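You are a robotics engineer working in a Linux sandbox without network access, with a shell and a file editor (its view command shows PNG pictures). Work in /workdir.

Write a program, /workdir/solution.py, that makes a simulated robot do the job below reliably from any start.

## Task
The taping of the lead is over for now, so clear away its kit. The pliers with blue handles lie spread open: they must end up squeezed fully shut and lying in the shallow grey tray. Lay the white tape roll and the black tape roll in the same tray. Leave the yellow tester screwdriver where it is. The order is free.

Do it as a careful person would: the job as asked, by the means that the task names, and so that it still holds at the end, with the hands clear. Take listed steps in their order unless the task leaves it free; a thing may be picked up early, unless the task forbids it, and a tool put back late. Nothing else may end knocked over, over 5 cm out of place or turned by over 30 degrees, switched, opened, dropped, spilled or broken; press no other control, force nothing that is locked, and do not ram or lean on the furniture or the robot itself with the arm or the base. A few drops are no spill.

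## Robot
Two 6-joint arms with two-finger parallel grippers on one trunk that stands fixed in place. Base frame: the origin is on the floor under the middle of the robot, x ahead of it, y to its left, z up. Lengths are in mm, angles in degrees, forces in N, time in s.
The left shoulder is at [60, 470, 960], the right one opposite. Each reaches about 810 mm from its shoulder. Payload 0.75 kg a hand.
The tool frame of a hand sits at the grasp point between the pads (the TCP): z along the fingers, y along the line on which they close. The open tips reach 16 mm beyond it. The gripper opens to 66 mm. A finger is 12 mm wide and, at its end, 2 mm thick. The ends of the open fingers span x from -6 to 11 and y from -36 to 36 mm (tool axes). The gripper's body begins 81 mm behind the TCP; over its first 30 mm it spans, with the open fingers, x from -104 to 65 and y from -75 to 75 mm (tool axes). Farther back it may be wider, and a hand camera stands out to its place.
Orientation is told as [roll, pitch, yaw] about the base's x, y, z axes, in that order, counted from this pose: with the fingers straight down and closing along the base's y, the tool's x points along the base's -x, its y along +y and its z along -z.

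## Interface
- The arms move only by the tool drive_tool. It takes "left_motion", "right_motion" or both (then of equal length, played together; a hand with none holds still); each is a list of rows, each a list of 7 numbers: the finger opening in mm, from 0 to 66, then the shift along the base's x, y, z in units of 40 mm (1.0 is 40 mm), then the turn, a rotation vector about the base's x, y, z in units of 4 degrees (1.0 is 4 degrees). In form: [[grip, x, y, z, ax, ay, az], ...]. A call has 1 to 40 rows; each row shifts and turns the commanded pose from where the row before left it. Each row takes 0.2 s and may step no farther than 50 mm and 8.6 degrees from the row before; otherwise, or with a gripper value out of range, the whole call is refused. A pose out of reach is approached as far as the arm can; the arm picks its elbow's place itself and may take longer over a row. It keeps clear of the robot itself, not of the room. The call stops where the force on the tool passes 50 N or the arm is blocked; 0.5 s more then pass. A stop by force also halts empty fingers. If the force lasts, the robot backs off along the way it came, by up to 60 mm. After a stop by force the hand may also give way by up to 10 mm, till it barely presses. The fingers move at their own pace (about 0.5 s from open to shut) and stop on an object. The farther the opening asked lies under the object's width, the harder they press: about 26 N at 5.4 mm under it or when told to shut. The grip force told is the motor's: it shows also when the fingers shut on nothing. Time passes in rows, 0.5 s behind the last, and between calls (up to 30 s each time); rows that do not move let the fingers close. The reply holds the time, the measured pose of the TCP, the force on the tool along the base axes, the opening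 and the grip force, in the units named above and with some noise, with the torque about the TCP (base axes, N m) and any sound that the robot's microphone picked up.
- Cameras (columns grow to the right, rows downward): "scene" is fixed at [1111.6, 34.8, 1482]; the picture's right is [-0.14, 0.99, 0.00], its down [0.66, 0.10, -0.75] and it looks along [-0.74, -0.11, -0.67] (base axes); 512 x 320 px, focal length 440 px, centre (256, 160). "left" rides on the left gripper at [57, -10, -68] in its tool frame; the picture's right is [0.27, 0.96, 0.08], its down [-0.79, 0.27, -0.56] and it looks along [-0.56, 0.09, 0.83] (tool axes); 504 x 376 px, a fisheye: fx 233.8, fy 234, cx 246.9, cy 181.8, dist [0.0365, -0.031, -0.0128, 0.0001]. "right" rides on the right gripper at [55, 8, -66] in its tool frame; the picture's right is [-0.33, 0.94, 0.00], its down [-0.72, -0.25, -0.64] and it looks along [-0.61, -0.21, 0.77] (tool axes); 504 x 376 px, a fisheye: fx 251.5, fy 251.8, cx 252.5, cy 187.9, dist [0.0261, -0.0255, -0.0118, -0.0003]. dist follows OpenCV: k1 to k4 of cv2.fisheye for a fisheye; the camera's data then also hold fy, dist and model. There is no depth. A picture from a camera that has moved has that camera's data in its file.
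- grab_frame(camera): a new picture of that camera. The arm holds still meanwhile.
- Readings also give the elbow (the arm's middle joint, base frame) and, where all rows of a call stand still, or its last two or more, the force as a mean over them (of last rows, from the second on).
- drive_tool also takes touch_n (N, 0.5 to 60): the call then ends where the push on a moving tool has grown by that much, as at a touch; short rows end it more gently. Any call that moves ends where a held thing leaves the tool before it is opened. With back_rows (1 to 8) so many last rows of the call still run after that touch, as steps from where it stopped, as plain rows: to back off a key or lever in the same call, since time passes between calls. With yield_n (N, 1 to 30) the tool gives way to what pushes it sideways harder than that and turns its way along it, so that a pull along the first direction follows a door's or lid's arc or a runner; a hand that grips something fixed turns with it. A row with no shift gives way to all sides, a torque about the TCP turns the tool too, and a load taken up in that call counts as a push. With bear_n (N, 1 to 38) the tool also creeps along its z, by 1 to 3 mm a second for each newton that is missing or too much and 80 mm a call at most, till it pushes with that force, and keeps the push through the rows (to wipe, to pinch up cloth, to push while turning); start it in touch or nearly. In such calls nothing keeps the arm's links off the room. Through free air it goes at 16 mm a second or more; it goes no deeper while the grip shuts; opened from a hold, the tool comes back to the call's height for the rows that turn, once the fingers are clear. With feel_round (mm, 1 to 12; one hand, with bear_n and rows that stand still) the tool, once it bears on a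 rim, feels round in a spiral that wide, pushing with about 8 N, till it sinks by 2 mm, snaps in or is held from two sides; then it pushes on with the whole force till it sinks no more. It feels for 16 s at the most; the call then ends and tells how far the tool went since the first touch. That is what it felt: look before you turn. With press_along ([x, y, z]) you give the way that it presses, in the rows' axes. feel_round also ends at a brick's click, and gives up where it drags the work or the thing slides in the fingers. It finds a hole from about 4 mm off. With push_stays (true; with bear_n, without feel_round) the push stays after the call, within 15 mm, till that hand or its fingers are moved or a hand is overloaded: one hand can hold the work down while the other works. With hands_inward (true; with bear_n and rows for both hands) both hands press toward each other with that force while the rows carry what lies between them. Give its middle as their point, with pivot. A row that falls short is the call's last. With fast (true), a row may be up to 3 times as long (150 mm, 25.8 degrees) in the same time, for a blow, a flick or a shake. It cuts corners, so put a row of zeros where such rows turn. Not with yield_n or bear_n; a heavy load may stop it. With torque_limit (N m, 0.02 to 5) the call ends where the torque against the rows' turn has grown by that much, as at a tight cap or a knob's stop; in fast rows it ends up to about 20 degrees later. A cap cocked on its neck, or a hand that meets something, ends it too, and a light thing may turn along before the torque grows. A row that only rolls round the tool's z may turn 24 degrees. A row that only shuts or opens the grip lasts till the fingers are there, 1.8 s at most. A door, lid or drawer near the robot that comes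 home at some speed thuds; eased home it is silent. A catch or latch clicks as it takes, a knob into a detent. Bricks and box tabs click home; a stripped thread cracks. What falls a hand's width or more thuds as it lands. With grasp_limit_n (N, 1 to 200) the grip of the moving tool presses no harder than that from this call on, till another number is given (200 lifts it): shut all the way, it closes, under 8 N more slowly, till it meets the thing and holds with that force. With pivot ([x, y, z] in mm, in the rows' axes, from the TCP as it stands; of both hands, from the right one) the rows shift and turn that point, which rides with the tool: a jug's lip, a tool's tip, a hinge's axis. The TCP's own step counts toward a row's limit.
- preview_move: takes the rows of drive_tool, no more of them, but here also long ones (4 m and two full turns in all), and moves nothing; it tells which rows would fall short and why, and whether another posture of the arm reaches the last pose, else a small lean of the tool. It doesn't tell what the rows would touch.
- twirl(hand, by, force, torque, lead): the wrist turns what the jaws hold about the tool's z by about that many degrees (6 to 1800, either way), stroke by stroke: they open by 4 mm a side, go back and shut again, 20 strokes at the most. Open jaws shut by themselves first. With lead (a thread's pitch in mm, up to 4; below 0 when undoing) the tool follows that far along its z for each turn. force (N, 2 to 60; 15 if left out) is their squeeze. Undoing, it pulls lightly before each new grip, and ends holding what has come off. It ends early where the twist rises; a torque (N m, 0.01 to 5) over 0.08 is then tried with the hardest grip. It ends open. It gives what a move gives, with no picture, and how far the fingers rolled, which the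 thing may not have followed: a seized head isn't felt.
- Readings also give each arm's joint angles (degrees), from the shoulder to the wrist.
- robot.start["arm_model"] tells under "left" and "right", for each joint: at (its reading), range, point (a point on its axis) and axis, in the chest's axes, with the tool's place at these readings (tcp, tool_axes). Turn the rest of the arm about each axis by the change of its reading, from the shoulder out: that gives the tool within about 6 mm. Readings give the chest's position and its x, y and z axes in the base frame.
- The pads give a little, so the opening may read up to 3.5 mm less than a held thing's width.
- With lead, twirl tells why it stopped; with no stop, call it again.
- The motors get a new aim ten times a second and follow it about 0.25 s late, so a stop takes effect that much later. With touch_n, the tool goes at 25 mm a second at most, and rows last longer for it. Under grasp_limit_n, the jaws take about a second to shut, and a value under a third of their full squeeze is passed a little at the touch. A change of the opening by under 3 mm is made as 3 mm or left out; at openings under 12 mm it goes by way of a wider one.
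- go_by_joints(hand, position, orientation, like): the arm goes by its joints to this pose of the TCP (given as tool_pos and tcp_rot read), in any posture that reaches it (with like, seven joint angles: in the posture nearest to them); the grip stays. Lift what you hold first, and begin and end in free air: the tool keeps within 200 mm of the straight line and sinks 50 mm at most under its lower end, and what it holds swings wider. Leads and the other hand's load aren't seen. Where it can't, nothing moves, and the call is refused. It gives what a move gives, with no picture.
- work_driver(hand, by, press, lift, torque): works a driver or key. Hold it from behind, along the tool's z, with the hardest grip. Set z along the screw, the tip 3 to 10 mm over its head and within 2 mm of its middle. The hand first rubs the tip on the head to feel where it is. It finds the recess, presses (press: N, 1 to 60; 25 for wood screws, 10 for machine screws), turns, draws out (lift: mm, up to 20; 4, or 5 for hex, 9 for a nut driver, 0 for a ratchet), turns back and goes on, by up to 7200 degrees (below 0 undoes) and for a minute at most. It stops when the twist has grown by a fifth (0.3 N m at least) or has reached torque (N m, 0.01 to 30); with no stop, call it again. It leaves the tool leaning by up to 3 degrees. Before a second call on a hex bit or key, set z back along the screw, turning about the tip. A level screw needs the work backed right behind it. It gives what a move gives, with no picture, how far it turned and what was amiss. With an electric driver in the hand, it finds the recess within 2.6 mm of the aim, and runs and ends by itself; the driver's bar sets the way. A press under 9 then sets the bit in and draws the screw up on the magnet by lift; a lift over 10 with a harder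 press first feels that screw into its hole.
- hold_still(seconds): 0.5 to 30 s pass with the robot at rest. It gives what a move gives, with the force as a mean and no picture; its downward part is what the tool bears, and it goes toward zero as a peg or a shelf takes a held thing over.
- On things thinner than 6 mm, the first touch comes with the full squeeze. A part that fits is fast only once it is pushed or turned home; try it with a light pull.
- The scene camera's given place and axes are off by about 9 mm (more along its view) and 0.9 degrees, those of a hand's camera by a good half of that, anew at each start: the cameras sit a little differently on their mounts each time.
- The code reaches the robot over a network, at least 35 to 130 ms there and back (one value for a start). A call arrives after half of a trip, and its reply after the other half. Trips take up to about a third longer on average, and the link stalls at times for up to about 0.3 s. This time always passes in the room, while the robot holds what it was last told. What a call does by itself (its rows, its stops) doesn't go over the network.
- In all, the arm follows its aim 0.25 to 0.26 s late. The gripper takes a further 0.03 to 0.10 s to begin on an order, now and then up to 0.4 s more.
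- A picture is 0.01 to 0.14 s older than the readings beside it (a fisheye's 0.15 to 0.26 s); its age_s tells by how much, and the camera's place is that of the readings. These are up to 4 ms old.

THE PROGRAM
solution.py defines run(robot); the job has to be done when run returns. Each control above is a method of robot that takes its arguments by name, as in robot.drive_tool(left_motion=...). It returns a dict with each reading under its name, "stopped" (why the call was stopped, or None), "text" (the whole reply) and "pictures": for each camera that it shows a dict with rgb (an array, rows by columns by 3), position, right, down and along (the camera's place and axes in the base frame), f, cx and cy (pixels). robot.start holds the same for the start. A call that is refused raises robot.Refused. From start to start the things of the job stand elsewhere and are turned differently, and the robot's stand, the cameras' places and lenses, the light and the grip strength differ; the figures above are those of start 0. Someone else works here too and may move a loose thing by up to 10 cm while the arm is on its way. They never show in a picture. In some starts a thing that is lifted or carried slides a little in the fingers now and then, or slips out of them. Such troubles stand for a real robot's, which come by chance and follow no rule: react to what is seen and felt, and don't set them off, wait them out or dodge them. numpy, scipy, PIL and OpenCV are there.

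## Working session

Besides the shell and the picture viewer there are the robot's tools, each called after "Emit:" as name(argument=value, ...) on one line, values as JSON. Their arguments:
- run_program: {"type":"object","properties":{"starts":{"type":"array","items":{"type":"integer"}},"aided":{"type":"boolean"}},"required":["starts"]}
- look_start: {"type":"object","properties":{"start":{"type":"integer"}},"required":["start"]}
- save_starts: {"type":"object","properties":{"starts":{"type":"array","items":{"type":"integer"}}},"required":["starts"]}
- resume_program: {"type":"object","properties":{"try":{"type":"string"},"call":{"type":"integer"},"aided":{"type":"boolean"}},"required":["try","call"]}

Start 0 reads:
t: 0.0
left_tool_pos: [276.2, 91.3, 1064.9]
left_tcp_rot: [0.7, 0.3, 0.1]
left_wrist_force: [0.7, 0.1, -0.6]
left_moment: [-0.02, -0.02, 0.01]
left_width: 66.1
left_grasp_force: 0.1
left_joint angles: [60.3, 16.2, 0.0, 67.5, 0.0, 97.2, 60.3]
left_elbow: [130.0, 347.9, 1231.9]
right_tool_pos: [321.4, -148.6, 1066.2]
right_tcp_rot: [-0.7, 0.4, 0.0]
right_wrist_force: [0.3, 0.3, 0.2]
right_moment: [-0.02, -0.01, -0.01]
right_width: 66.1
right_grasp_force: 0.0
right_joint angles: [50.9, 11.5, 0.0, 73.9, -0.1, 95.4, 50.8]
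right_elbow: [135.0, -378.1, 1241.9]
chest position: [0.0, -0.1, 960.0]
chest axes: [[1.0, 0.0004, 0.0], [-0.0004, 1.0, 0.0], [0.0, 0.0, 1.0]]
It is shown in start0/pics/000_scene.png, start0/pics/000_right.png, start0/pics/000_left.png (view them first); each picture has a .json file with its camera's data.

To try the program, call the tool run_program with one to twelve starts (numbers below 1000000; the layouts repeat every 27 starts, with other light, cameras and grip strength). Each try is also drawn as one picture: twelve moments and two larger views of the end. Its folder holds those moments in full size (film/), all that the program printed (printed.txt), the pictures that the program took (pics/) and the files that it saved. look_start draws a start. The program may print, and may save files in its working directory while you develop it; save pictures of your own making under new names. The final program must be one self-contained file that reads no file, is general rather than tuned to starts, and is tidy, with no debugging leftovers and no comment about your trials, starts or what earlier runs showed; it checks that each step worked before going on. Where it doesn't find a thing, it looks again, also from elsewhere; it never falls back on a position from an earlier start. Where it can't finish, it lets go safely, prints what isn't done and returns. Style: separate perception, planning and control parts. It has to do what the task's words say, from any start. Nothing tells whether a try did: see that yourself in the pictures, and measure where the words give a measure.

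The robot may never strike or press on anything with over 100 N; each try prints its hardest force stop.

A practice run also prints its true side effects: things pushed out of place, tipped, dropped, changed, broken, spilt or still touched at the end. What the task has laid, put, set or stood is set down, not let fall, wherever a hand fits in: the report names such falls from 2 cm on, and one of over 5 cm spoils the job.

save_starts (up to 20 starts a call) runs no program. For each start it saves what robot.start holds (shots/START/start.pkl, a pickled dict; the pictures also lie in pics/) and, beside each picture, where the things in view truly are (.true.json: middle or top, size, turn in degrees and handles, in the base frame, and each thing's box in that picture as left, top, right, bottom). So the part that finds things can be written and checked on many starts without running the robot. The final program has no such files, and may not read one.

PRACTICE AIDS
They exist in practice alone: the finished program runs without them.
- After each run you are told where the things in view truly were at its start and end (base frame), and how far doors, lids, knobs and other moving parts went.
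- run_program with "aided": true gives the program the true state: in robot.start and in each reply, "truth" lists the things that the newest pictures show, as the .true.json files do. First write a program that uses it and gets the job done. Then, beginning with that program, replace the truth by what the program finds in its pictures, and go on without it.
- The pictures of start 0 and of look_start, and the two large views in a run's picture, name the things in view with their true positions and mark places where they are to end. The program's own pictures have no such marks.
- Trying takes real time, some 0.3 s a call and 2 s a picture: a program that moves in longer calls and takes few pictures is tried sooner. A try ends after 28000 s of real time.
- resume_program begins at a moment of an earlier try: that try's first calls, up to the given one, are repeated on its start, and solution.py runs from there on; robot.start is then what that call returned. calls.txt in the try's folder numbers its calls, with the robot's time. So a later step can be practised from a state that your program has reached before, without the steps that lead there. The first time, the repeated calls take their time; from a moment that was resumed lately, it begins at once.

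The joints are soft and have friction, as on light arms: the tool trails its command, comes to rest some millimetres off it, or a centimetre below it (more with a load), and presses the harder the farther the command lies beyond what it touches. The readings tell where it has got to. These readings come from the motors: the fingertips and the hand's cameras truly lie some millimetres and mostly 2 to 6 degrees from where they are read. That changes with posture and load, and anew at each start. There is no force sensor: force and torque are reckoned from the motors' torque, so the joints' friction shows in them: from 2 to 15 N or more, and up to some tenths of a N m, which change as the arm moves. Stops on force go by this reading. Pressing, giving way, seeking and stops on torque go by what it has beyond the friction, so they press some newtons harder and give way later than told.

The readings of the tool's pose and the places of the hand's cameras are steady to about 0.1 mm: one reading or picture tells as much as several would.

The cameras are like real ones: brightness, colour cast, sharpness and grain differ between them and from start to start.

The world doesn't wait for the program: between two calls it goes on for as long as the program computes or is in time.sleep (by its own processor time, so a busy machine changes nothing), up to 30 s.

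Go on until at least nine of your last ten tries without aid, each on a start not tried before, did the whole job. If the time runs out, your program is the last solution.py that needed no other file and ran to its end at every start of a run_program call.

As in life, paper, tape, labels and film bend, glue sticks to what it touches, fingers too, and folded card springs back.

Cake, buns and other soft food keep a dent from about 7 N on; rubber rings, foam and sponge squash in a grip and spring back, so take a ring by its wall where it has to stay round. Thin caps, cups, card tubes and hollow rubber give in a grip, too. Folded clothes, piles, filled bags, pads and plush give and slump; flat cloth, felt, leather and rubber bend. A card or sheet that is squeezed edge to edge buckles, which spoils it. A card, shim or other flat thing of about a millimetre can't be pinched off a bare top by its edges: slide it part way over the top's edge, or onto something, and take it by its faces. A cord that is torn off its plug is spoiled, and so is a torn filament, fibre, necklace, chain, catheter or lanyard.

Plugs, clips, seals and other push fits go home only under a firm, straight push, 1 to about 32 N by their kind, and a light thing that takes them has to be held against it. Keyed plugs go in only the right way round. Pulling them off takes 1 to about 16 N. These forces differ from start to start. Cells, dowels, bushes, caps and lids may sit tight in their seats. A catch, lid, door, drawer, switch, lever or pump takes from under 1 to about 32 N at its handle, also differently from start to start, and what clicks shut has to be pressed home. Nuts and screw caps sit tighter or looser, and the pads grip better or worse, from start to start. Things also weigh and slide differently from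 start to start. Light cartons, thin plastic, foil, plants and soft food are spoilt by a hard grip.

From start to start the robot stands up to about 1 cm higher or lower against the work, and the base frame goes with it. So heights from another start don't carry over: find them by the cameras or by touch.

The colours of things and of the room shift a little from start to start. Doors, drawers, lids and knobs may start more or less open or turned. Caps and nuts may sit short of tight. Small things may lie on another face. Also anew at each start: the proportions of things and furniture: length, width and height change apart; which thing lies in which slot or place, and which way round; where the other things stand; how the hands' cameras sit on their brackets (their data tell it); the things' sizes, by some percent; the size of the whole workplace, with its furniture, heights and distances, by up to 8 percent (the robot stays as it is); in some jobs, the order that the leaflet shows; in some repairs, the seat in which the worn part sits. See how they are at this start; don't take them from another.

```bash
cd /workdir; ls -laR . | head -50; cat start0/pics/*.json; nproc; python3 -V; pip list 2>/dev/null | head -50
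```

```text
.:
total 16
drwxr-xr-x  4 agent agent 4096 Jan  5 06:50 .
drwxr-xr-x 22 root  root  4096 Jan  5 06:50 ..
drwxr-xr-x  2 agent agent 4096 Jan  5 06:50 pics
drwxr-xr-x  3 agent agent 4096 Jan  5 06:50 start0

./pics:
total 8
drwxr-xr-x 2 agent agent 4096 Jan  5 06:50 .
drwxr-xr-x 4 agent agent 4096 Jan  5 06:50 ..

./start0:
total 12
drwxr-xr-x 3 agent agent 4096 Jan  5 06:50 .
drwxr-xr-x 4 agent agent 4096 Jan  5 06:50 ..
drwxr-xr-x 2 agent agent 4096 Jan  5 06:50 pics

./start0/pics:
total 812
drwxr-xr-x 2 agent agent   4096 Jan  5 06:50 .
drwxr-xr-x 3 agent agent   4096 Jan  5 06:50 ..
-rw-r--r-- 1 agent agent    272 Jan  1  1970 000_left.json
-rw-r--r-- 1 agent agent 289303 Jan  1  1970 000_left.png
-rw-r--r-- 1 agent agent    277 Jan  1  1970 000_right.json
-rw-r--r-- 1 agent agent 263702 Jan  1  1970 000_right.png
-rw-r--r-- 1 agent agent    196 Jan  1  1970 000_scene.json
-rw-r--r-- 1 agent agent 251037 Jan  1  1970 000_scene.png
{"position": [219.3, 81.1, 1133.3], "right": [-0.2697, 0.9606, -0.0664], "down": [0.7895, 0.2601, 0.5559], "along": [0.5512, 0.0975, -0.8286], "f": 233.8, "cx": 246.9, "cy": 181.8, "fy": 234.0, "dist": [0.0365, -0.031, -0.0128, 0.0001], "model": "fisheye", "age_s": 0.252}{"position": [266.7, -139.9, 1133.1], "right": [0.3286, 0.9444, -0.0121], "down": [0.7287, -0.2454, 0.6394], "along": [0.6008, -0.2189, -0.7688], "f": 251.5, "cx": 252.5, "cy": 187.9, "fy": 251.8, "dist": [0.0261, -0.0255, -0.0118, -0.0003], "model": "fisheye", "age_s": 0.187}{"position": [1111.6, 34.8, 1482.0], "right": [-0.1428, 0.9897, 0.0], "down": [0.6594, 0.0952, -0.7457], "along": [-0.7381, -0.1065, -0.6663], "f": 439.6, "cx": 256.0, "cy": 160.0, "age_s": 0.068}2
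Python 3.13.15
```

View /workdir/start0/pics/000_scene.png

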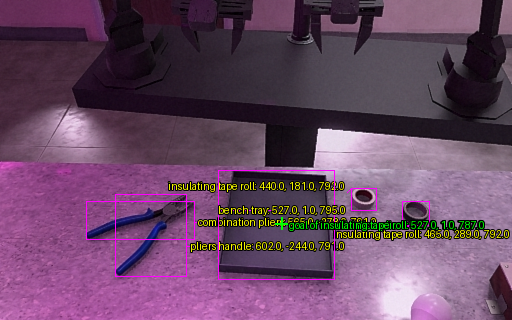

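View /workdir/start0/pics/000_right.png

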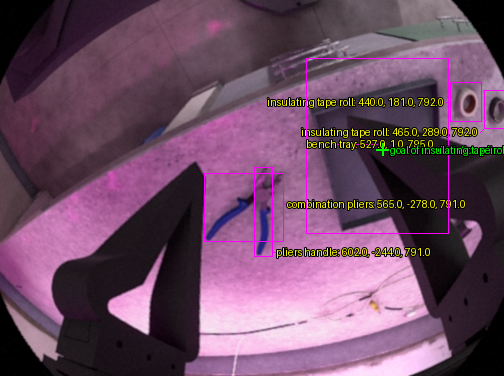

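View /workdir/start0/pics/000_left.png

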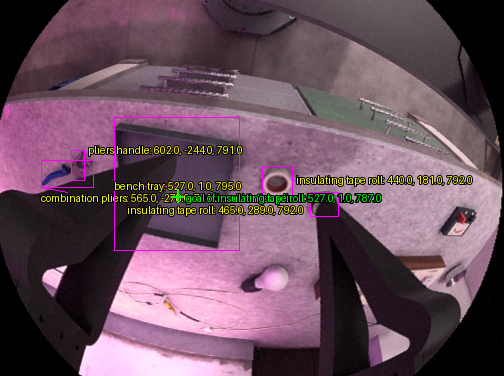

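Emit:
save_starts(starts=[0,1,2,3,4,5,6,7,8,9,10,11,12,13,14,15,16,17,18,19])

```text
shots/0: start.pkl, pics/000_scene.true.json, pics/000_right.true.json, pics/000_left.true.json
shots/1: start.pkl, pics/000_scene.true.json, pics/000_right.true.json, pics/000_left.true.json
shots/2: start.pkl, pics/000_scene.true.json, pics/000_right.true.json, pics/000_left.true.json
shots/3: start.pkl, pics/000_scene.true.json, pics/000_right.true.json, pics/000_left.true.json
shots/4: start.pkl, pics/000_scene.true.json, pics/000_right.true.json, pics/000_left.true.json
shots/5: start.pkl, pics/000_scene.true.json, pics/000_right.true.json, pics/000_left.true.json
shots/6: start.pkl, pics/000_scene.true.json, pics/000_right.true.json, pics/000_left.true.json
shots/7: start.pkl, pics/000_scene.true.json, pics/000_right.true.json, pics/000_left.true.json
shots/8: start.pkl, pics/000_scene.true.json, pics/000_right.true.json, pics/000_left.true.json
shots/9: start.pkl, pics/000_scene.true.json, pics/000_right.true.json, pics/000_left.true.json
shots/10: start.pkl, pics/000_scene.true.json, pics/000_right.true.json, pics/000_left.true.json
shots/11: start.pkl, pics/000_scene.true.json, pics/000_right.true.json, pics/000_left.true.json
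shots/12: start.pkl, pics/000_scene.true.json, pics/000_right.true.json, pics/000_left.true.json
shots/13: start.pkl, pics/000_scene.true.json, pics/000_right.true.json, pics/000_left.true.json
shots/14: start.pkl, pics/000_scene.true.json, pics/000_right.true.json, pics/000_left.true.json
shots/15: start.pkl, pics/000_scene.true.json, pics/000_right.true.json, pics/000_left.true.json
shots/16: start.pkl, pics/000_scene.true.json, pics/000_right.true.json, pics/000_left.true.json
shots/17: start.pkl, pics/000_scene.true.json, pics/000_right.true.json, pics/000_left.true.json
shots/18: start.pkl, pics/000_scene.true.json, pics/000_right.true.json, pics/000_left.true.json
shots/19: start.pkl, pics/000_scene.true.json, pics/000_right.true.json, pics/000_left.true.json
```

```bash
cd /workdir; ls -R shots/0; cat shots/0/pics/*.true.json; python3 -c "
import pickle,pprint
d=pickle.load(open('shots/0/start.pkl','rb'))
for k,v in d.items():
    if k=='pictures':
        for c,p in v.items():
            print(c,{a:(b if a!='rgb' else b.shape) for a,b in p.items()})
    else: print(k,repr(v))
import cv2,scipy,numpy;print(cv2.__version__,scipy.__version__,numpy.__version__)
"; python3 -c "import torch" ; python3 -c "import sklearn"; python3 -c "import matplotlib"; which gcc g++ cc; free -g
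```

```text
shots/0:
pics
start.pkl

shots/0/pics:
000_left.json
000_left.png
000_left.true.json
000_right.json
000_right.png
000_right.true.json
000_scene.json
000_scene.png
000_scene.true.json
{"time_s": 0.0, "things": [{"name": "pliers handle", "centre": [602.0, -244.0, 791.0], "moves": "turns", "axis": [0.0, 0.0, 1.0], "pivot": [536.0, -227.0, 791.0], "now": 25.0, "shut_open": [0.0, 32.0], "box": [71, 150, 84, 180]}, {"name": "combination pliers", "centre": [565.0, -278.0, 791.0], "size": [224.0, 49.0, 16.0], "yaw": -51.0, "tilt": 0, "foot_top_z": [783.0, 799.0], "box": [41, 160, 93, 187]}, {"name": "bench tray", "top": [527.0, 1.0, 787.0], "size": [201.0, 244.0], "yaw": -86.0}, {"name": "insulating tape roll", "centre": [440.0, 181.0, 792.0], "size": [50.0, 50.0, 18.0], "yaw": 19.0, "tilt": 0, "foot_top_z": [783.0, 802.0], "box": [262, 166, 292, 196]}, {"name": "insulating tape roll", "centre": [465.0, 289.0, 792.0], "size": [52.0, 52.0, 18.0], "yaw": -108.0, "tilt": 0, "foot_top_z": [783.0, 802.0], "box": [310, 192, 338, 216]}, {"name": "bench tray", "centre": [527.0, 1.0, 795.0], "size": [214.0, 257.0, 24.0], "yaw": -86.0, "tilt": 0, "foot_top_z": [783.0, 807.0], "box": [114, 117, 239, 250]}]}{"time_s": 0.0, "things": [{"name": "pliers handle", "centre": [602.0, -244.0, 791.0], "moves": "turns", "axis": [0.0, 0.0, 1.0], "pivot": [536.0, -227.0, 791.0], "now": 25.0, "shut_open": [0.0, 32.0], "box": [254, 167, 272, 256]}, {"name": "combination pliers", "centre": [565.0, -278.0, 791.0], "size": [224.0, 49.0, 16.0], "yaw": -51.0, "tilt": 0, "foot_top_z": [783.0, 799.0], "box": [204, 173, 283, 241]}, {"name": "bench tray", "top": [527.0, 1.0, 787.0], "size": [201.0, 244.0], "yaw": -86.0}, {"name": "insulating tape roll", "centre": [440.0, 181.0, 792.0], "size": [50.0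, 50.0, 18.0], "yaw": 19.0, "tilt": 0, "foot_top_z": [783.0, 802.0], "box": [450, 82, 481, 121]}, {"name": "insulating tape roll", "centre": [465.0, 289.0, 792.0], "size": [52.0, 52.0, 18.0], "yaw": -108.0, "tilt": 0, "foot_top_z": [783.0, 802.0], "box": [484, 90, 509, 128]}, {"name": "bench tray", "centre": [527.0, 1.0, 795.0], "size": [214.0, 257.0, 24.0], "yaw": -86.0, "tilt": 0, "foot_top_z": [783.0, 807.0], "box": [306, 58, 448, 233]}]}{"time_s": 0.0, "things": [{"name": "pliers handle", "centre": [602.0, -244.0, 791.0], "moves": "turns", "axis": [0.0, 0.0, 1.0], "pivot": [536.0, -227.0, 791.0], "now": 25.0, "shut_open": [0.0, 32.0], "box": [115, 194, 186, 276]}, {"name": "combination pliers", "centre": [565.0, -278.0, 791.0], "size": [224.0, 49.0, 16.0], "yaw": -51.0, "tilt": 0, "foot_top_z": [783.0, 799.0], "box": [86, 201, 194, 239]}, {"name": "bench tray", "top": [527.0, 1.0, 787.0], "size": [201.0, 244.0], "yaw": -86.0}, {"name": "insulating tape roll", "centre": [440.0, 181.0, 792.0], "size": [50.0, 50.0, 18.0], "yaw": 19.0, "tilt": 0, "foot_top_z": [783.0, 802.0], "box": [351, 188, 376, 210]}, {"name": "insulating tape roll", "centre": [465.0, 289.0, 792.0], "size": [52.0, 52.0, 18.0], "yaw": -108.0, "tilt": 0, "foot_top_z": [783.0, 802.0], "box": [402, 201, 429, 225]}, {"name": "bench tray", "centre": [527.0, 1.0, 795.0], "size": [214.0, 257.0, 24.0], "yaw": -86.0, "tilt": 0, "foot_top_z": [783.0, 807.0], "box": [218, 170, 334, 279]}]}stopped None
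text 't: 0.0\nleft_tool_pos: [276.2, 91.3, 1064.9]\nleft_tcp_rot: [0.7, 0.3, 0.1]\nleft_wrist_force: [0.7, 0.1, -0.6]\nleft_moment: [-0.02, -0.02, 0.01]\nleft_width: 66.1\nleft_grasp_force: 0.1\nleft_joint angles: [60.3, 16.2, 0.0, 67.5, 0.0, 97.2, 60.3]\nleft_elbow: [130.0, 347.9, 1231.9]\nright_tool_pos: [321.4, -148.6, 1066.2]\nright_tcp_rot: [-0.7, 0.4, 0.0]\nright_wrist_force: [0.3, 0.3, 0.2]\nright_moment: [-0.02, -0.01, -0.01]\nright_width: 66.1\nright_grasp_force: 0.0\nright_joint angles: [50.9, 11.5, 0.0, 73.9, -0.1, 95.4, 50.8]\nright_elbow: [135.0, -378.1, 1241.9]\nchest position: [0.0, -0.1, 960.0]\nchest axes: [[1.0, 0.0004, 0.0], [-0.0004, 1.0, 0.0], [0.0, 0.0, 1.0]]'
t 0.0
left_tool_pos [276.2, 91.3, 1064.9]
left_tcp_rot [0.7, 0.3, 0.1]
left_wrist_force [0.7, 0.1, -0.6]
left_moment [-0.02, -0.02, 0.01]
left_width 66.1
left_grasp_force 0.1
left_joint angles [60.3, 16.2, 0.0, 67.5, 0.0, 97.2, 60.3]
left_elbow [130.0, 347.9, 1231.9]
right_tool_pos [321.4, -148.6, 1066.2]
right_tcp_rot [-0.7, 0.4, 0.0]
right_wrist_force [0.3, 0.3, 0.2]
right_moment [-0.02, -0.01, -0.01]
right_width 66.1
right_grasp_force 0.0
right_joint angles [50.9, 11.5, 0.0, 73.9, -0.1, 95.4, 50.8]
right_elbow [135.0, -378.1, 1241.9]
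chest position [0.0, -0.1, 960.0]
chest axes [[1.0, 0.0004, 0.0], [-0.0004, 1.0, 0.0], [0.0, 0.0, 1.0]]
scene {'position': array([1111.6,   34.8, 1482. ]), 'right': array([-0.1428,  0.9897,  0.    ]), 'down': array([ 0.6594,  0.0952, -0.7457]), 'along': array([-0.7381, -0.1065, -0.6663]), 'f': 439.6, 'cx': 256.0, 'cy': 160.0, 'age_s': 0.068, 'rgb': (320, 512, 3)}
right {'position': array([ 266.7, -139.9, 1133.1]), 'right': array([ 0.3286,  0.9444, -0.0121]), 'down': array([ 0.7287, -0.2454,  0.6394]), 'along': array([ 0.6008, -0.2189, -0.7688]), 'f': 251.5, 'cx': 252.5, 'cy': 187.9, 'fy': 251.8, 'dist': array([ 0.0261, -0.0255, -0.0118, -0.0003]), 'model': 'fisheye', 'age_s': 0.187, 'rgb': (376, 504, 3)}
left {'position': array([ 219.3,   81.1, 1133.3]), 'right': array([-0.2697,  0.9606, -0.0664]), 'down': array([0.7895, 0.2601, 0.5559]), 'along': array([ 0.5512,  0.0975, -0.8286]), 'f': 233.8, 'cx': 246.9, 'cy': 181.8, 'fy': 234.0, 'dist': array([ 0.0365, -0.031 , -0.0128,  0.0001]), 'model': 'fisheye', 'age_s': 0.252, 'rgb': (376, 504, 3)}
arm_model {'left': {'at': [60.31, 16.19, 0.0, 67.46, -0.02, 97.18, 60.33], 'range': [[-175.0, 175.0], [-104.0, 70.0], [0.0, 0.0], [2.0, 178.0], [-175.0, 175.0], [-105.0, 126.0], [-175.0, 175.0]], 'point': [[60.0, 470.0, -48.0], [60.0, 470.0, 0.0], [60.0, 470.0, 0.0], [129.8, 347.7, 271.5], [228.2, 175.0, 293.6], [277.4, 88.6, 304.7], [276.7, 90.0, 199.9]], 'axis': [[0.0, 0.0, -1.0], [0.8687, 0.4953, 0.0], [0.0, 0.0, 0.0], [0.8687, 0.4953, 0.0], [-0.4923, 0.8634, -0.1106], [0.8687, 0.4953, 0.0004], [0.0069, -0.0128, 0.9999]], 'slides': [False, False, False, False, False, False, False], 'tcp': [276.1, 91.2, 105.0], 'tool_axes': [[-1.0, -0.0012, 0.0061], [-0.0011, 0.9999, 0.0128], [-0.0061, 0.0128, -0.9999]]}, 'right': {'at': [50.92, 11.51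, 0.0, 73.94, -0.09, 95.4, 50.85], 'range': [[-175.0, 175.0], [-104.0, 70.0], [0.0, 0.0], [2.0, 178.0], [-175.0, 175.0], [-105.0, 126.0], [-175.0, 175.0]], 'point': [[60.0, -470.0, -48.1], [60.0, -470.0, 0.0], [60.0, -470.0, 0.0], [134.5, -378.2, 282.1], [260.2, -223.5, 298.0], [323.0, -146.1, 305.9], [322.2, -147.4, 201.2]], 'axis': [[0.0, 0.0, 1.0], [-0.7763, 0.6304, 0.0], [0.0, 0.0, 0.0], [-0.7763, 0.6304, 0.0], [0.6284, 0.7738, 0.0793], [-0.7762, 0.6305, -0.0016], [-0.0081, -0.0126, -0.9999]], 'slides': [False, False, False, False, False, False, False], 'tcp': [321.5, -148.6, 106.2], 'tool_axes': [[-1.0, -0.0004, 0.0074], [-0.0005, 0.9999, -0.0125], [-0.0074, -0.0126, -0.9999]]}}
4.12.0 1.16.1 2.3.5
               total        used        free      shared  buff/cache   available
Mem:               3           0           3           0           0           3
Swap:              0           0           0Traceback (most recent call last):
  File "<string>", line 1, in <module>
    import torch
ModuleNotFoundError: No module named 'torch'
Traceback (most recent call last):
  File "<string>", line 1, in <module>
    import sklearn
ModuleNotFoundError: No module named 'sklearn'
Traceback (most recent call last):
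  File "<string>", line 1, in <module>
    import matplotlib
ModuleNotFoundError: No module named 'matplotlib'
which: no gcc in (/usr/local/sbin:/usr/local/bin:/usr/sbin:/usr/bin:/sbin:/bin)
which: no g++ in (/usr/local/sbin:/usr/local/bin:/usr/sbin:/usr/bin:/sbin:/bin)
which: no cc in (/usr/local/sbin:/usr/local/bin:/usr/sbin:/usr/bin:/sbin:/bin)
```

Emit:
save_starts(starts=[20,21,22,23,24,25,26,27,28,29,30,31,32,33,34,35,36,37,38,39])

```text
shots/20: start.pkl, pics/000_scene.true.json, pics/000_right.true.json, pics/000_left.true.json
shots/21: start.pkl, pics/000_scene.true.json, pics/000_right.true.json, pics/000_left.true.json
shots/22: start.pkl, pics/000_scene.true.json, pics/000_right.true.json, pics/000_left.true.json
shots/23: start.pkl, pics/000_scene.true.json, pics/000_right.true.json, pics/000_left.true.json
shots/24: start.pkl, pics/000_scene.true.json, pics/000_right.true.json, pics/000_left.true.json
shots/25: start.pkl, pics/000_scene.true.json, pics/000_right.true.json, pics/000_left.true.json
shots/26: start.pkl, pics/000_scene.true.json, pics/000_right.true.json, pics/000_left.true.json
shots/27: start.pkl, pics/000_scene.true.json, pics/000_right.true.json, pics/000_left.true.json
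shots/28: start.pkl, pics/000_scene.true.json, pics/000_right.true.json, pics/000_left.true.json
shots/29: start.pkl, pics/000_scene.true.json, pics/000_right.true.json, pics/000_left.true.json
shots/30: start.pkl, pics/000_scene.true.json, pics/000_right.true.json, pics/000_left.true.json
shots/31: start.pkl, pics/000_scene.true.json, pics/000_right.true.json, pics/000_left.true.json
shots/32: start.pkl, pics/000_scene.true.json, pics/000_right.true.json, pics/000_left.true.json
shots/33: start.pkl, pics/000_scene.true.json, pics/000_right.true.json, pics/000_left.true.json
shots/34: start.pkl, pics/000_scene.true.json, pics/000_right.true.json, pics/000_left.true.json
shots/35: start.pkl, pics/000_scene.true.json, pics/000_right.true.json, pics/000_left.true.json
shots/36: start.pkl, pics/000_scene.true.json, pics/000_right.true.json, pics/000_left.true.json
shots/37: start.pkl, pics/000_scene.true.json, pics/000_right.true.json, pics/000_left.true.json
shots/38: start.pkl, pics/000_scene.true.json, pics/000_right.true.json, pics/000_left.true.json
shots/39: start.pkl, pics/000_scene.true.json, pics/000_right.true.json, pics/000_left.true.json
```

```bash
cd /workdir; mkdir -p dev out; cat > dev/common.py <<'E'
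import pickle,json,glob,numpy as np,cv2,os
def load(s): return pickle.load(open(f'/workdir/shots/{s}/start.pkl','rb'))
def truth(s):
    out=[];seen=set()
    for c in ['scene','left','right']:
        for t in json.load(open(f'/workdir/shots/{s}/pics/000_{c}.true.json'))['things']:
            k=(t['name'],str(t.get('centre',t.get('top'))))
            if k not in seen: seen.add(k); out.append(t)
    return out
def sheet(ims,cols,fn):
    h=max(i.shape[0] for i in ims);w=max(i.shape[1] for i in ims)
    rows=(len(ims)+cols-1)//cols
    S=np.zeros((rows*h,cols*w,3),np.uint8)
    for k,i in enumerate(ims):
        if i.ndim==2: i=np.dstack([i]*3)
        S[k//cols*h:k//cols*h+i.shape[0],k%cols*w:k%cols*w+i.shape[1]]=i
    cv2.imwrite(fn,S[...,::-1])
E
cd dev; python3 -c "
from common import *
for b in range(3):
  ims=[]
  for s in range(b*12,b*12+12):
    im=load(s)['pictures']['scene']['rgb'].copy(); cv2.putText(im,str(s),(5,20),0,.7,(255,255,0),2); ims.append(im)
  sheet(ims,3,f'../out/sc{b}.png')
for s in range(40):
    print(s,end=' ')
    for t in truth(s):
        if 'top' in t: continue
        if t['name']=='pliers handle': print('H',t['centre'][:2],t['pivot'][:2],t['now'],t['shut_open'],t['axis'][2],end=' | ')
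        else: print(t['name'][:6],t['centre'],t['size'],t['yaw'],t['tilt'] or '',end=' | ')
    print()
" | sed 's/\.0//g; s/, /,/g'
```

```text
0 H [602,-244] [536,-227] 25 [0,32] 1 | combin [565,-278,791] [224,49,16] -51  | insula [440,181,792] [50,50,18] 19  | insula [465,289,792] [52,52,18] -108  | bench  [527,1,795] [214,257,24] -86  | 
1 H [479,-352] [426,-321] 25 [0,32] 1 | combin [439,-373,692] [203,44,14] -67  | insula [366,147,693] [46,46,16] 16  | insula [427,254,693] [48,48,16] 114  | bench  [341,-64,695] [194,233,21] 96  | light  [565,158,711] [58,58,105] -121 83 | hand l [612,124,704] [39,39,58] -121 83 | Traceback (most recent call last):
  File "<string>", line 13, in <module>
    else: print(t['name'][:6],t['centre'],t['size'],t['yaw'],t['tilt'] or '',end=' | ')
                                          ~^^^^^^^^
KeyError: 'size'
```

```bash
cd /workdir/dev; python3 -c "
from common import *
names=set()
for s in range(40):
    print(s,end=' ')
    for t in truth(s):
        names.add(t['name'])
        if 'top' in t: continue
        if t['name']=='pliers handle': print('H',t['centre'][:2],t['pivot'][:2],t['now'],t['axis'][2],end=' | ')
        elif t['name'][:6] in ('combin','insula','bench ') or 'test' in t['name']: print(t['name'][:3],t['centre'],t.get('size'),t.get('yaw'),t.get('tilt') or '',end='| ')
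    print()
print(names)
" | sed 's/\.0//g; s/, /,/g'
```

```text
0 H [602,-244] [536,-227] 25 1 | com [565,-278,791] [224,49,16] -51 | ins [440,181,792] [50,50,18] 19 | ins [465,289,792] [52,52,18] -108 | ben [527,1,795] [214,257,24] -86 | 
1 H [479,-352] [426,-321] 25 1 | com [439,-373,692] [203,44,14] -67 | ins [366,147,693] [46,46,16] 16 | ins [427,254,693] [48,48,16] 114 | ben [341,-64,695] [194,233,21] 96 | 
2 H [443,-228] [388,-264] 25 1 | com [444,-276,818] [217,48,15] -3 | ins [360,314,819] [49,49,18] 22 | ins [535,267,819] [51,51,18] 64 | ben [430,36,822] [208,249,23] -97 | 
3 H [369,-440] [353,-374] 25 1 | com [322,-424,862] [222,49,16] -113 | ins [288,18,863] [50,50,18] -128 | ins [457,184,863] [52,52,18] 29 | ben [502,-140,866] [213,255,23] -88 | 
4 H [560,-268] [500,-242] 25 1 | com [520,-295,825] [215,47,15] -60 | ins [300,165,826] [48,48,18] 53 | ins [446,189,826] [50,50,18] 157 | ben [430,-69,828] [206,247,23] -87 | 
5 H [442,-270] [377,-281] 25 1 | com [423,-315,840] [219,48,16] -27 | ins [405,216,841] [49,49,18] -18 | ins [342,243,841] [51,51,18] 156 | ben [408,38,844] [210,252,23] 179 | 
6 H [409,-848] [343,-856] 25 1 | com [388,-892,771] [220,48,16] -30 | ins [705,-381,772] [49,49,18] -94 | ins [767,-465,772] [52,52,18] -64 | ben [574,-644,774] [211,253,23] -129 | 
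7 H [477,-302] [425,-270] 25 1 | com [437,-322,784] [203,45,14] -69 | ins [340,115,785] [46,46,17] -120 | ins [465,281,785] [48,48,17] -36 | ben [485,-45,788] [194,233,21] 98 | 
8 H [680,465] [672,398] 25 1 | com [719,434,770] [223,49,16] 47 | ins [411,755,771] [50,50,18] -29 | ins [400,844,771] [52,52,18] -15 | ben [528,637,774] [213,256,23] -52 | 
9 H [300,-252] [368,-263] 25 1 | com [333,-215,858] [225,49,16] 134 | ins [306,377,859] [51,51,18] 117 | ins [418,332,859] [53,53,18] -2 | ben [377,116,862] [216,259,24] -90 | 
10 H [366,-326] [306,-328] 25 1 | com [343,-364,773] [199,44,14] -35 | ins [330,145,774] [45,45,16] -45 | ins [464,58,774] [47,47,16] -102 | ben [461,-100,776] [190,229,21] -168 | 
11 H [522,-340] [495,-287] 25 1 | com [479,-335,752] [194,43,14] -100 | ins [311,128,753] [44,44,16] 164 | ins [410,186,753] [46,46,16] -79 | ben [433,-101,755] [186,223,20] 99 | 
12 H [399,-285] [399,-223] 25 1 | com [361,-260,788] [203,45,14] -127 | ins [308,126,789] [46,46,17] 143 | ins [376,242,789] [48,48,17] 53 | ben [412,-34,792] [194,233,21] -99 | 
13 H [394,-144] [376,-86] 25 1 | com [350,-132,787] [201,44,14] -110 | ins [400,276,788] [45,45,16] 41 | ins [380,361,788] [47,47,16] 61 | ben [382,105,791] [193,231,21] -97 | 
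14 H [568,-240] [502,-230] 25 1 | com [536,-277,779] [220,48,16] -46 | ins [370,169,780] [50,50,18] 6 | ins [586,281,780] [52,52,18] -34 | ben [504,-15,783] [211,253,23] -98 | 
15 H [651,379] [662,314] 25 1 | com [696,361,768] [218,48,16] 63 | ins [399,647,769] [49,49,18] 137 | ins [491,815,769] [51,51,18] 152 | ben [551,563,771] [209,250,23] -57 | 
16 H [339,-298] [293,-258] 25 1 | com [296,-311,704] [201,44,14] -78 | ins [353,252,705] [45,45,16] -136 | ins [387,324,705] [47,47,16] -86 | ben [378,77,708] [193,231,21] -107 | 
17 H [372,-304] [370,-242] 25 1 | com [333,-281,707] [202,44,14] -124 | ins [347,244,708] [46,46,16] -160 | ins [448,148,708] [47,47,16] 26 | ben [363,-15,710] [194,233,21] 97 | 
18 H [437,-413] [395,-465] 25 1 | com [452,-460,760] [220,48,16] 14 | ins [297,178,761] [50,50,18] -23 | ins [374,152,761] [52,52,18] -16 | ben [391,-96,764] [211,253,23] 77 | 
19 H [532,-301] [540,-241] 25 1 | com [498,-273,699] [198,43,14] -134 | ins [347,155,700] [45,45,16] -41 | ins [457,100,700] [46,46,16] -133 | ben [381,-74,702] [190,227,21] -95 | 
20 H [509,-286] [459,-320] 25 1 | com [510,-331,721] [200,44,14] -2 | ins [276,8,722] [45,45,16] 61 | ins [450,166,722] [47,47,16] -4 | ben [413,-157,725] [192,230,21] -100 | 
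21 H [617,-232] [599,-298] 25 1 | com [651,-269,857] [225,49,16] 38 | ins [310,254,859] [51,51,18] 96 | ins [493,172,859] [53,53,18] -31 | ben [441,-47,861] [216,259,24] 98 | 
22 H [240,-389] [285,-438] 25 1 | com [288,-381,757] [217,48,15] 96 | ins [324,19,758] [49,49,18] 74 | ins [424,151,758] [51,51,18] 95 | ben [434,-158,761] [208,250,23] -107 | 
23 H [355,-293] [299,-256] 25 1 | com [310,-314,774] [222,49,16] -70 | ins [325,106,775] [50,50,18] -66 | ins [408,268,775] [52,52,18] -135 | ben [536,-34,778] [213,256,23] 82 | 
24 H [524,-236] [472,-206] 25 1 | com [485,-257,703] [198,43,14] -66 | ins [291,133,704] [44,44,16] -116 | ins [288,218,704] [46,46,16] 169 | ben [343,-42,706] [189,227,21] -95 | 
25 H [294,-334] [359,-338] 25 1 | com [322,-295,828] [217,48,15] 139 | ins [447,163,829] [49,49,18] 9 | ins [440,296,829] [51,51,18] -55 | ben [418,-67,832] [208,249,23] -87 | 
26 H [359,-325] [314,-278] 25 1 | com [312,-334,722] [215,47,15] -84 | ins [345,170,723] [48,48,17] 147 | ins [444,198,723] [50,50,17] -5 | ben [460,-114,726] [206,247,23] -81 | 
27 H [602,-244] [536,-227] 25 1 | com [565,-278,791] [224,49,16] -51 | ins [440,181,792] [50,50,18] 19 | ins [465,289,792] [52,52,18] -108 | ben [527,1,795] [214,257,24] -86 | 
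28 H [479,-352] [426,-321] 25 1 | com [439,-373,692] [203,44,14] -67 | ins [366,147,693] [46,46,16] 16 | ins [427,254,693] [48,48,16] 114 | ben [341,-64,695] [194,233,21] 96 | 
29 H [443,-228] [388,-264] 25 1 | com [444,-276,818] [217,48,15] -3 | ins [360,314,819] [49,49,18] 22 | ins [535,267,819] [51,51,18] 64 | ben [430,36,822] [208,249,23] -97 | 
30 H [369,-440] [353,-374] 25 1 | com [322,-424,862] [222,49,16] -114 | ins [288,18,863] [50,50,18] -128 | ins [457,184,863] [52,52,18] 29 | bat [379,563,884] None None | bat [407,597,869] [117,90,29] -94 | ben [502,-140,866] [213,255,23] -88 | 
31 H [560,-268] [500,-242] 25 1 | com [520,-295,825] [215,47,15] -60 | ins [300,165,826] [48,48,18] 53 | ins [446,189,826] [50,50,18] 157 | ben [430,-69,828] [206,247,23] -86 | 
32 H [442,-270] [377,-281] 25 1 | com [423,-315,840] [219,48,16] -27 | ins [405,217,841] [49,49,18] -18 | ins [341,243,841] [51,51,18] 156 | ben [408,39,844] [210,252,23] 179 | 
33 H [409,-848] [343,-856] 25 1 | com [388,-892,771] [220,48,16] -30 | ins [705,-381,772] [49,49,18] -94 | ins [767,-465,772] [52,52,18] -64 | ben [574,-644,774] [211,253,23] -129 | 
34 H [477,-302] [425,-270] 25 1 | com [437,-322,784] [203,45,14] -69 | ins [340,115,785] [46,46,17] -120 | ins [465,281,785] [48,48,17] -36 | ben [485,-45,788] [194,233,21] 98 | 
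35 H [680,465] [672,398] 25 1 | com [719,434,770] [223,49,16] 47 | ins [411,755,771] [50,50,18] -29 | ins [400,844,771] [52,52,18] -15 | ben [528,637,774] [213,256,23] -52 | 
36 H [300,-252] [368,-263] 25 1 | com [333,-215,858] [225,49,16] 134 | ins [306,377,859] [51,51,18] 117 | ins [418,332,859] [53,53,18] -2 | ben [377,116,862] [216,259,24] -90 | 
37 H [366,-326] [306,-328] 25 1 | com [344,-364,773] [199,44,14] -35 | ins [330,145,774] [45,45,16] -45 | ins [464,58,774] [47,47,16] -102 | ben [461,-100,776] [190,229,21] -168 | 
38 H [522,-340] [496,-287] 25 1 | com [479,-335,752] [194,43,14] -100 | ins [311,129,753] [44,44,16] 164 | ins [410,186,753] [46,46,16] -79 | ben [433,-100,755] [186,223,20] 99 | 
39 H [399,-285] [399,-223] 25 1 | com [361,-260,788] [203,45,14] -127 | ins [308,126,789] [46,46,17] 143 | ins [376,242,789] [48,48,17] 53 | ben [412,-35,792] [194,233,21] -99 | 
{'socket two switch','bulb holder switch','insulating tape roll','battery tester slider','hand lamp holder','light bulb','blackened bulb','hand lamp lead','pliers handle','open wire joint','main breaker','socket one switch','battery tester','bench tray','combination pliers'}
```

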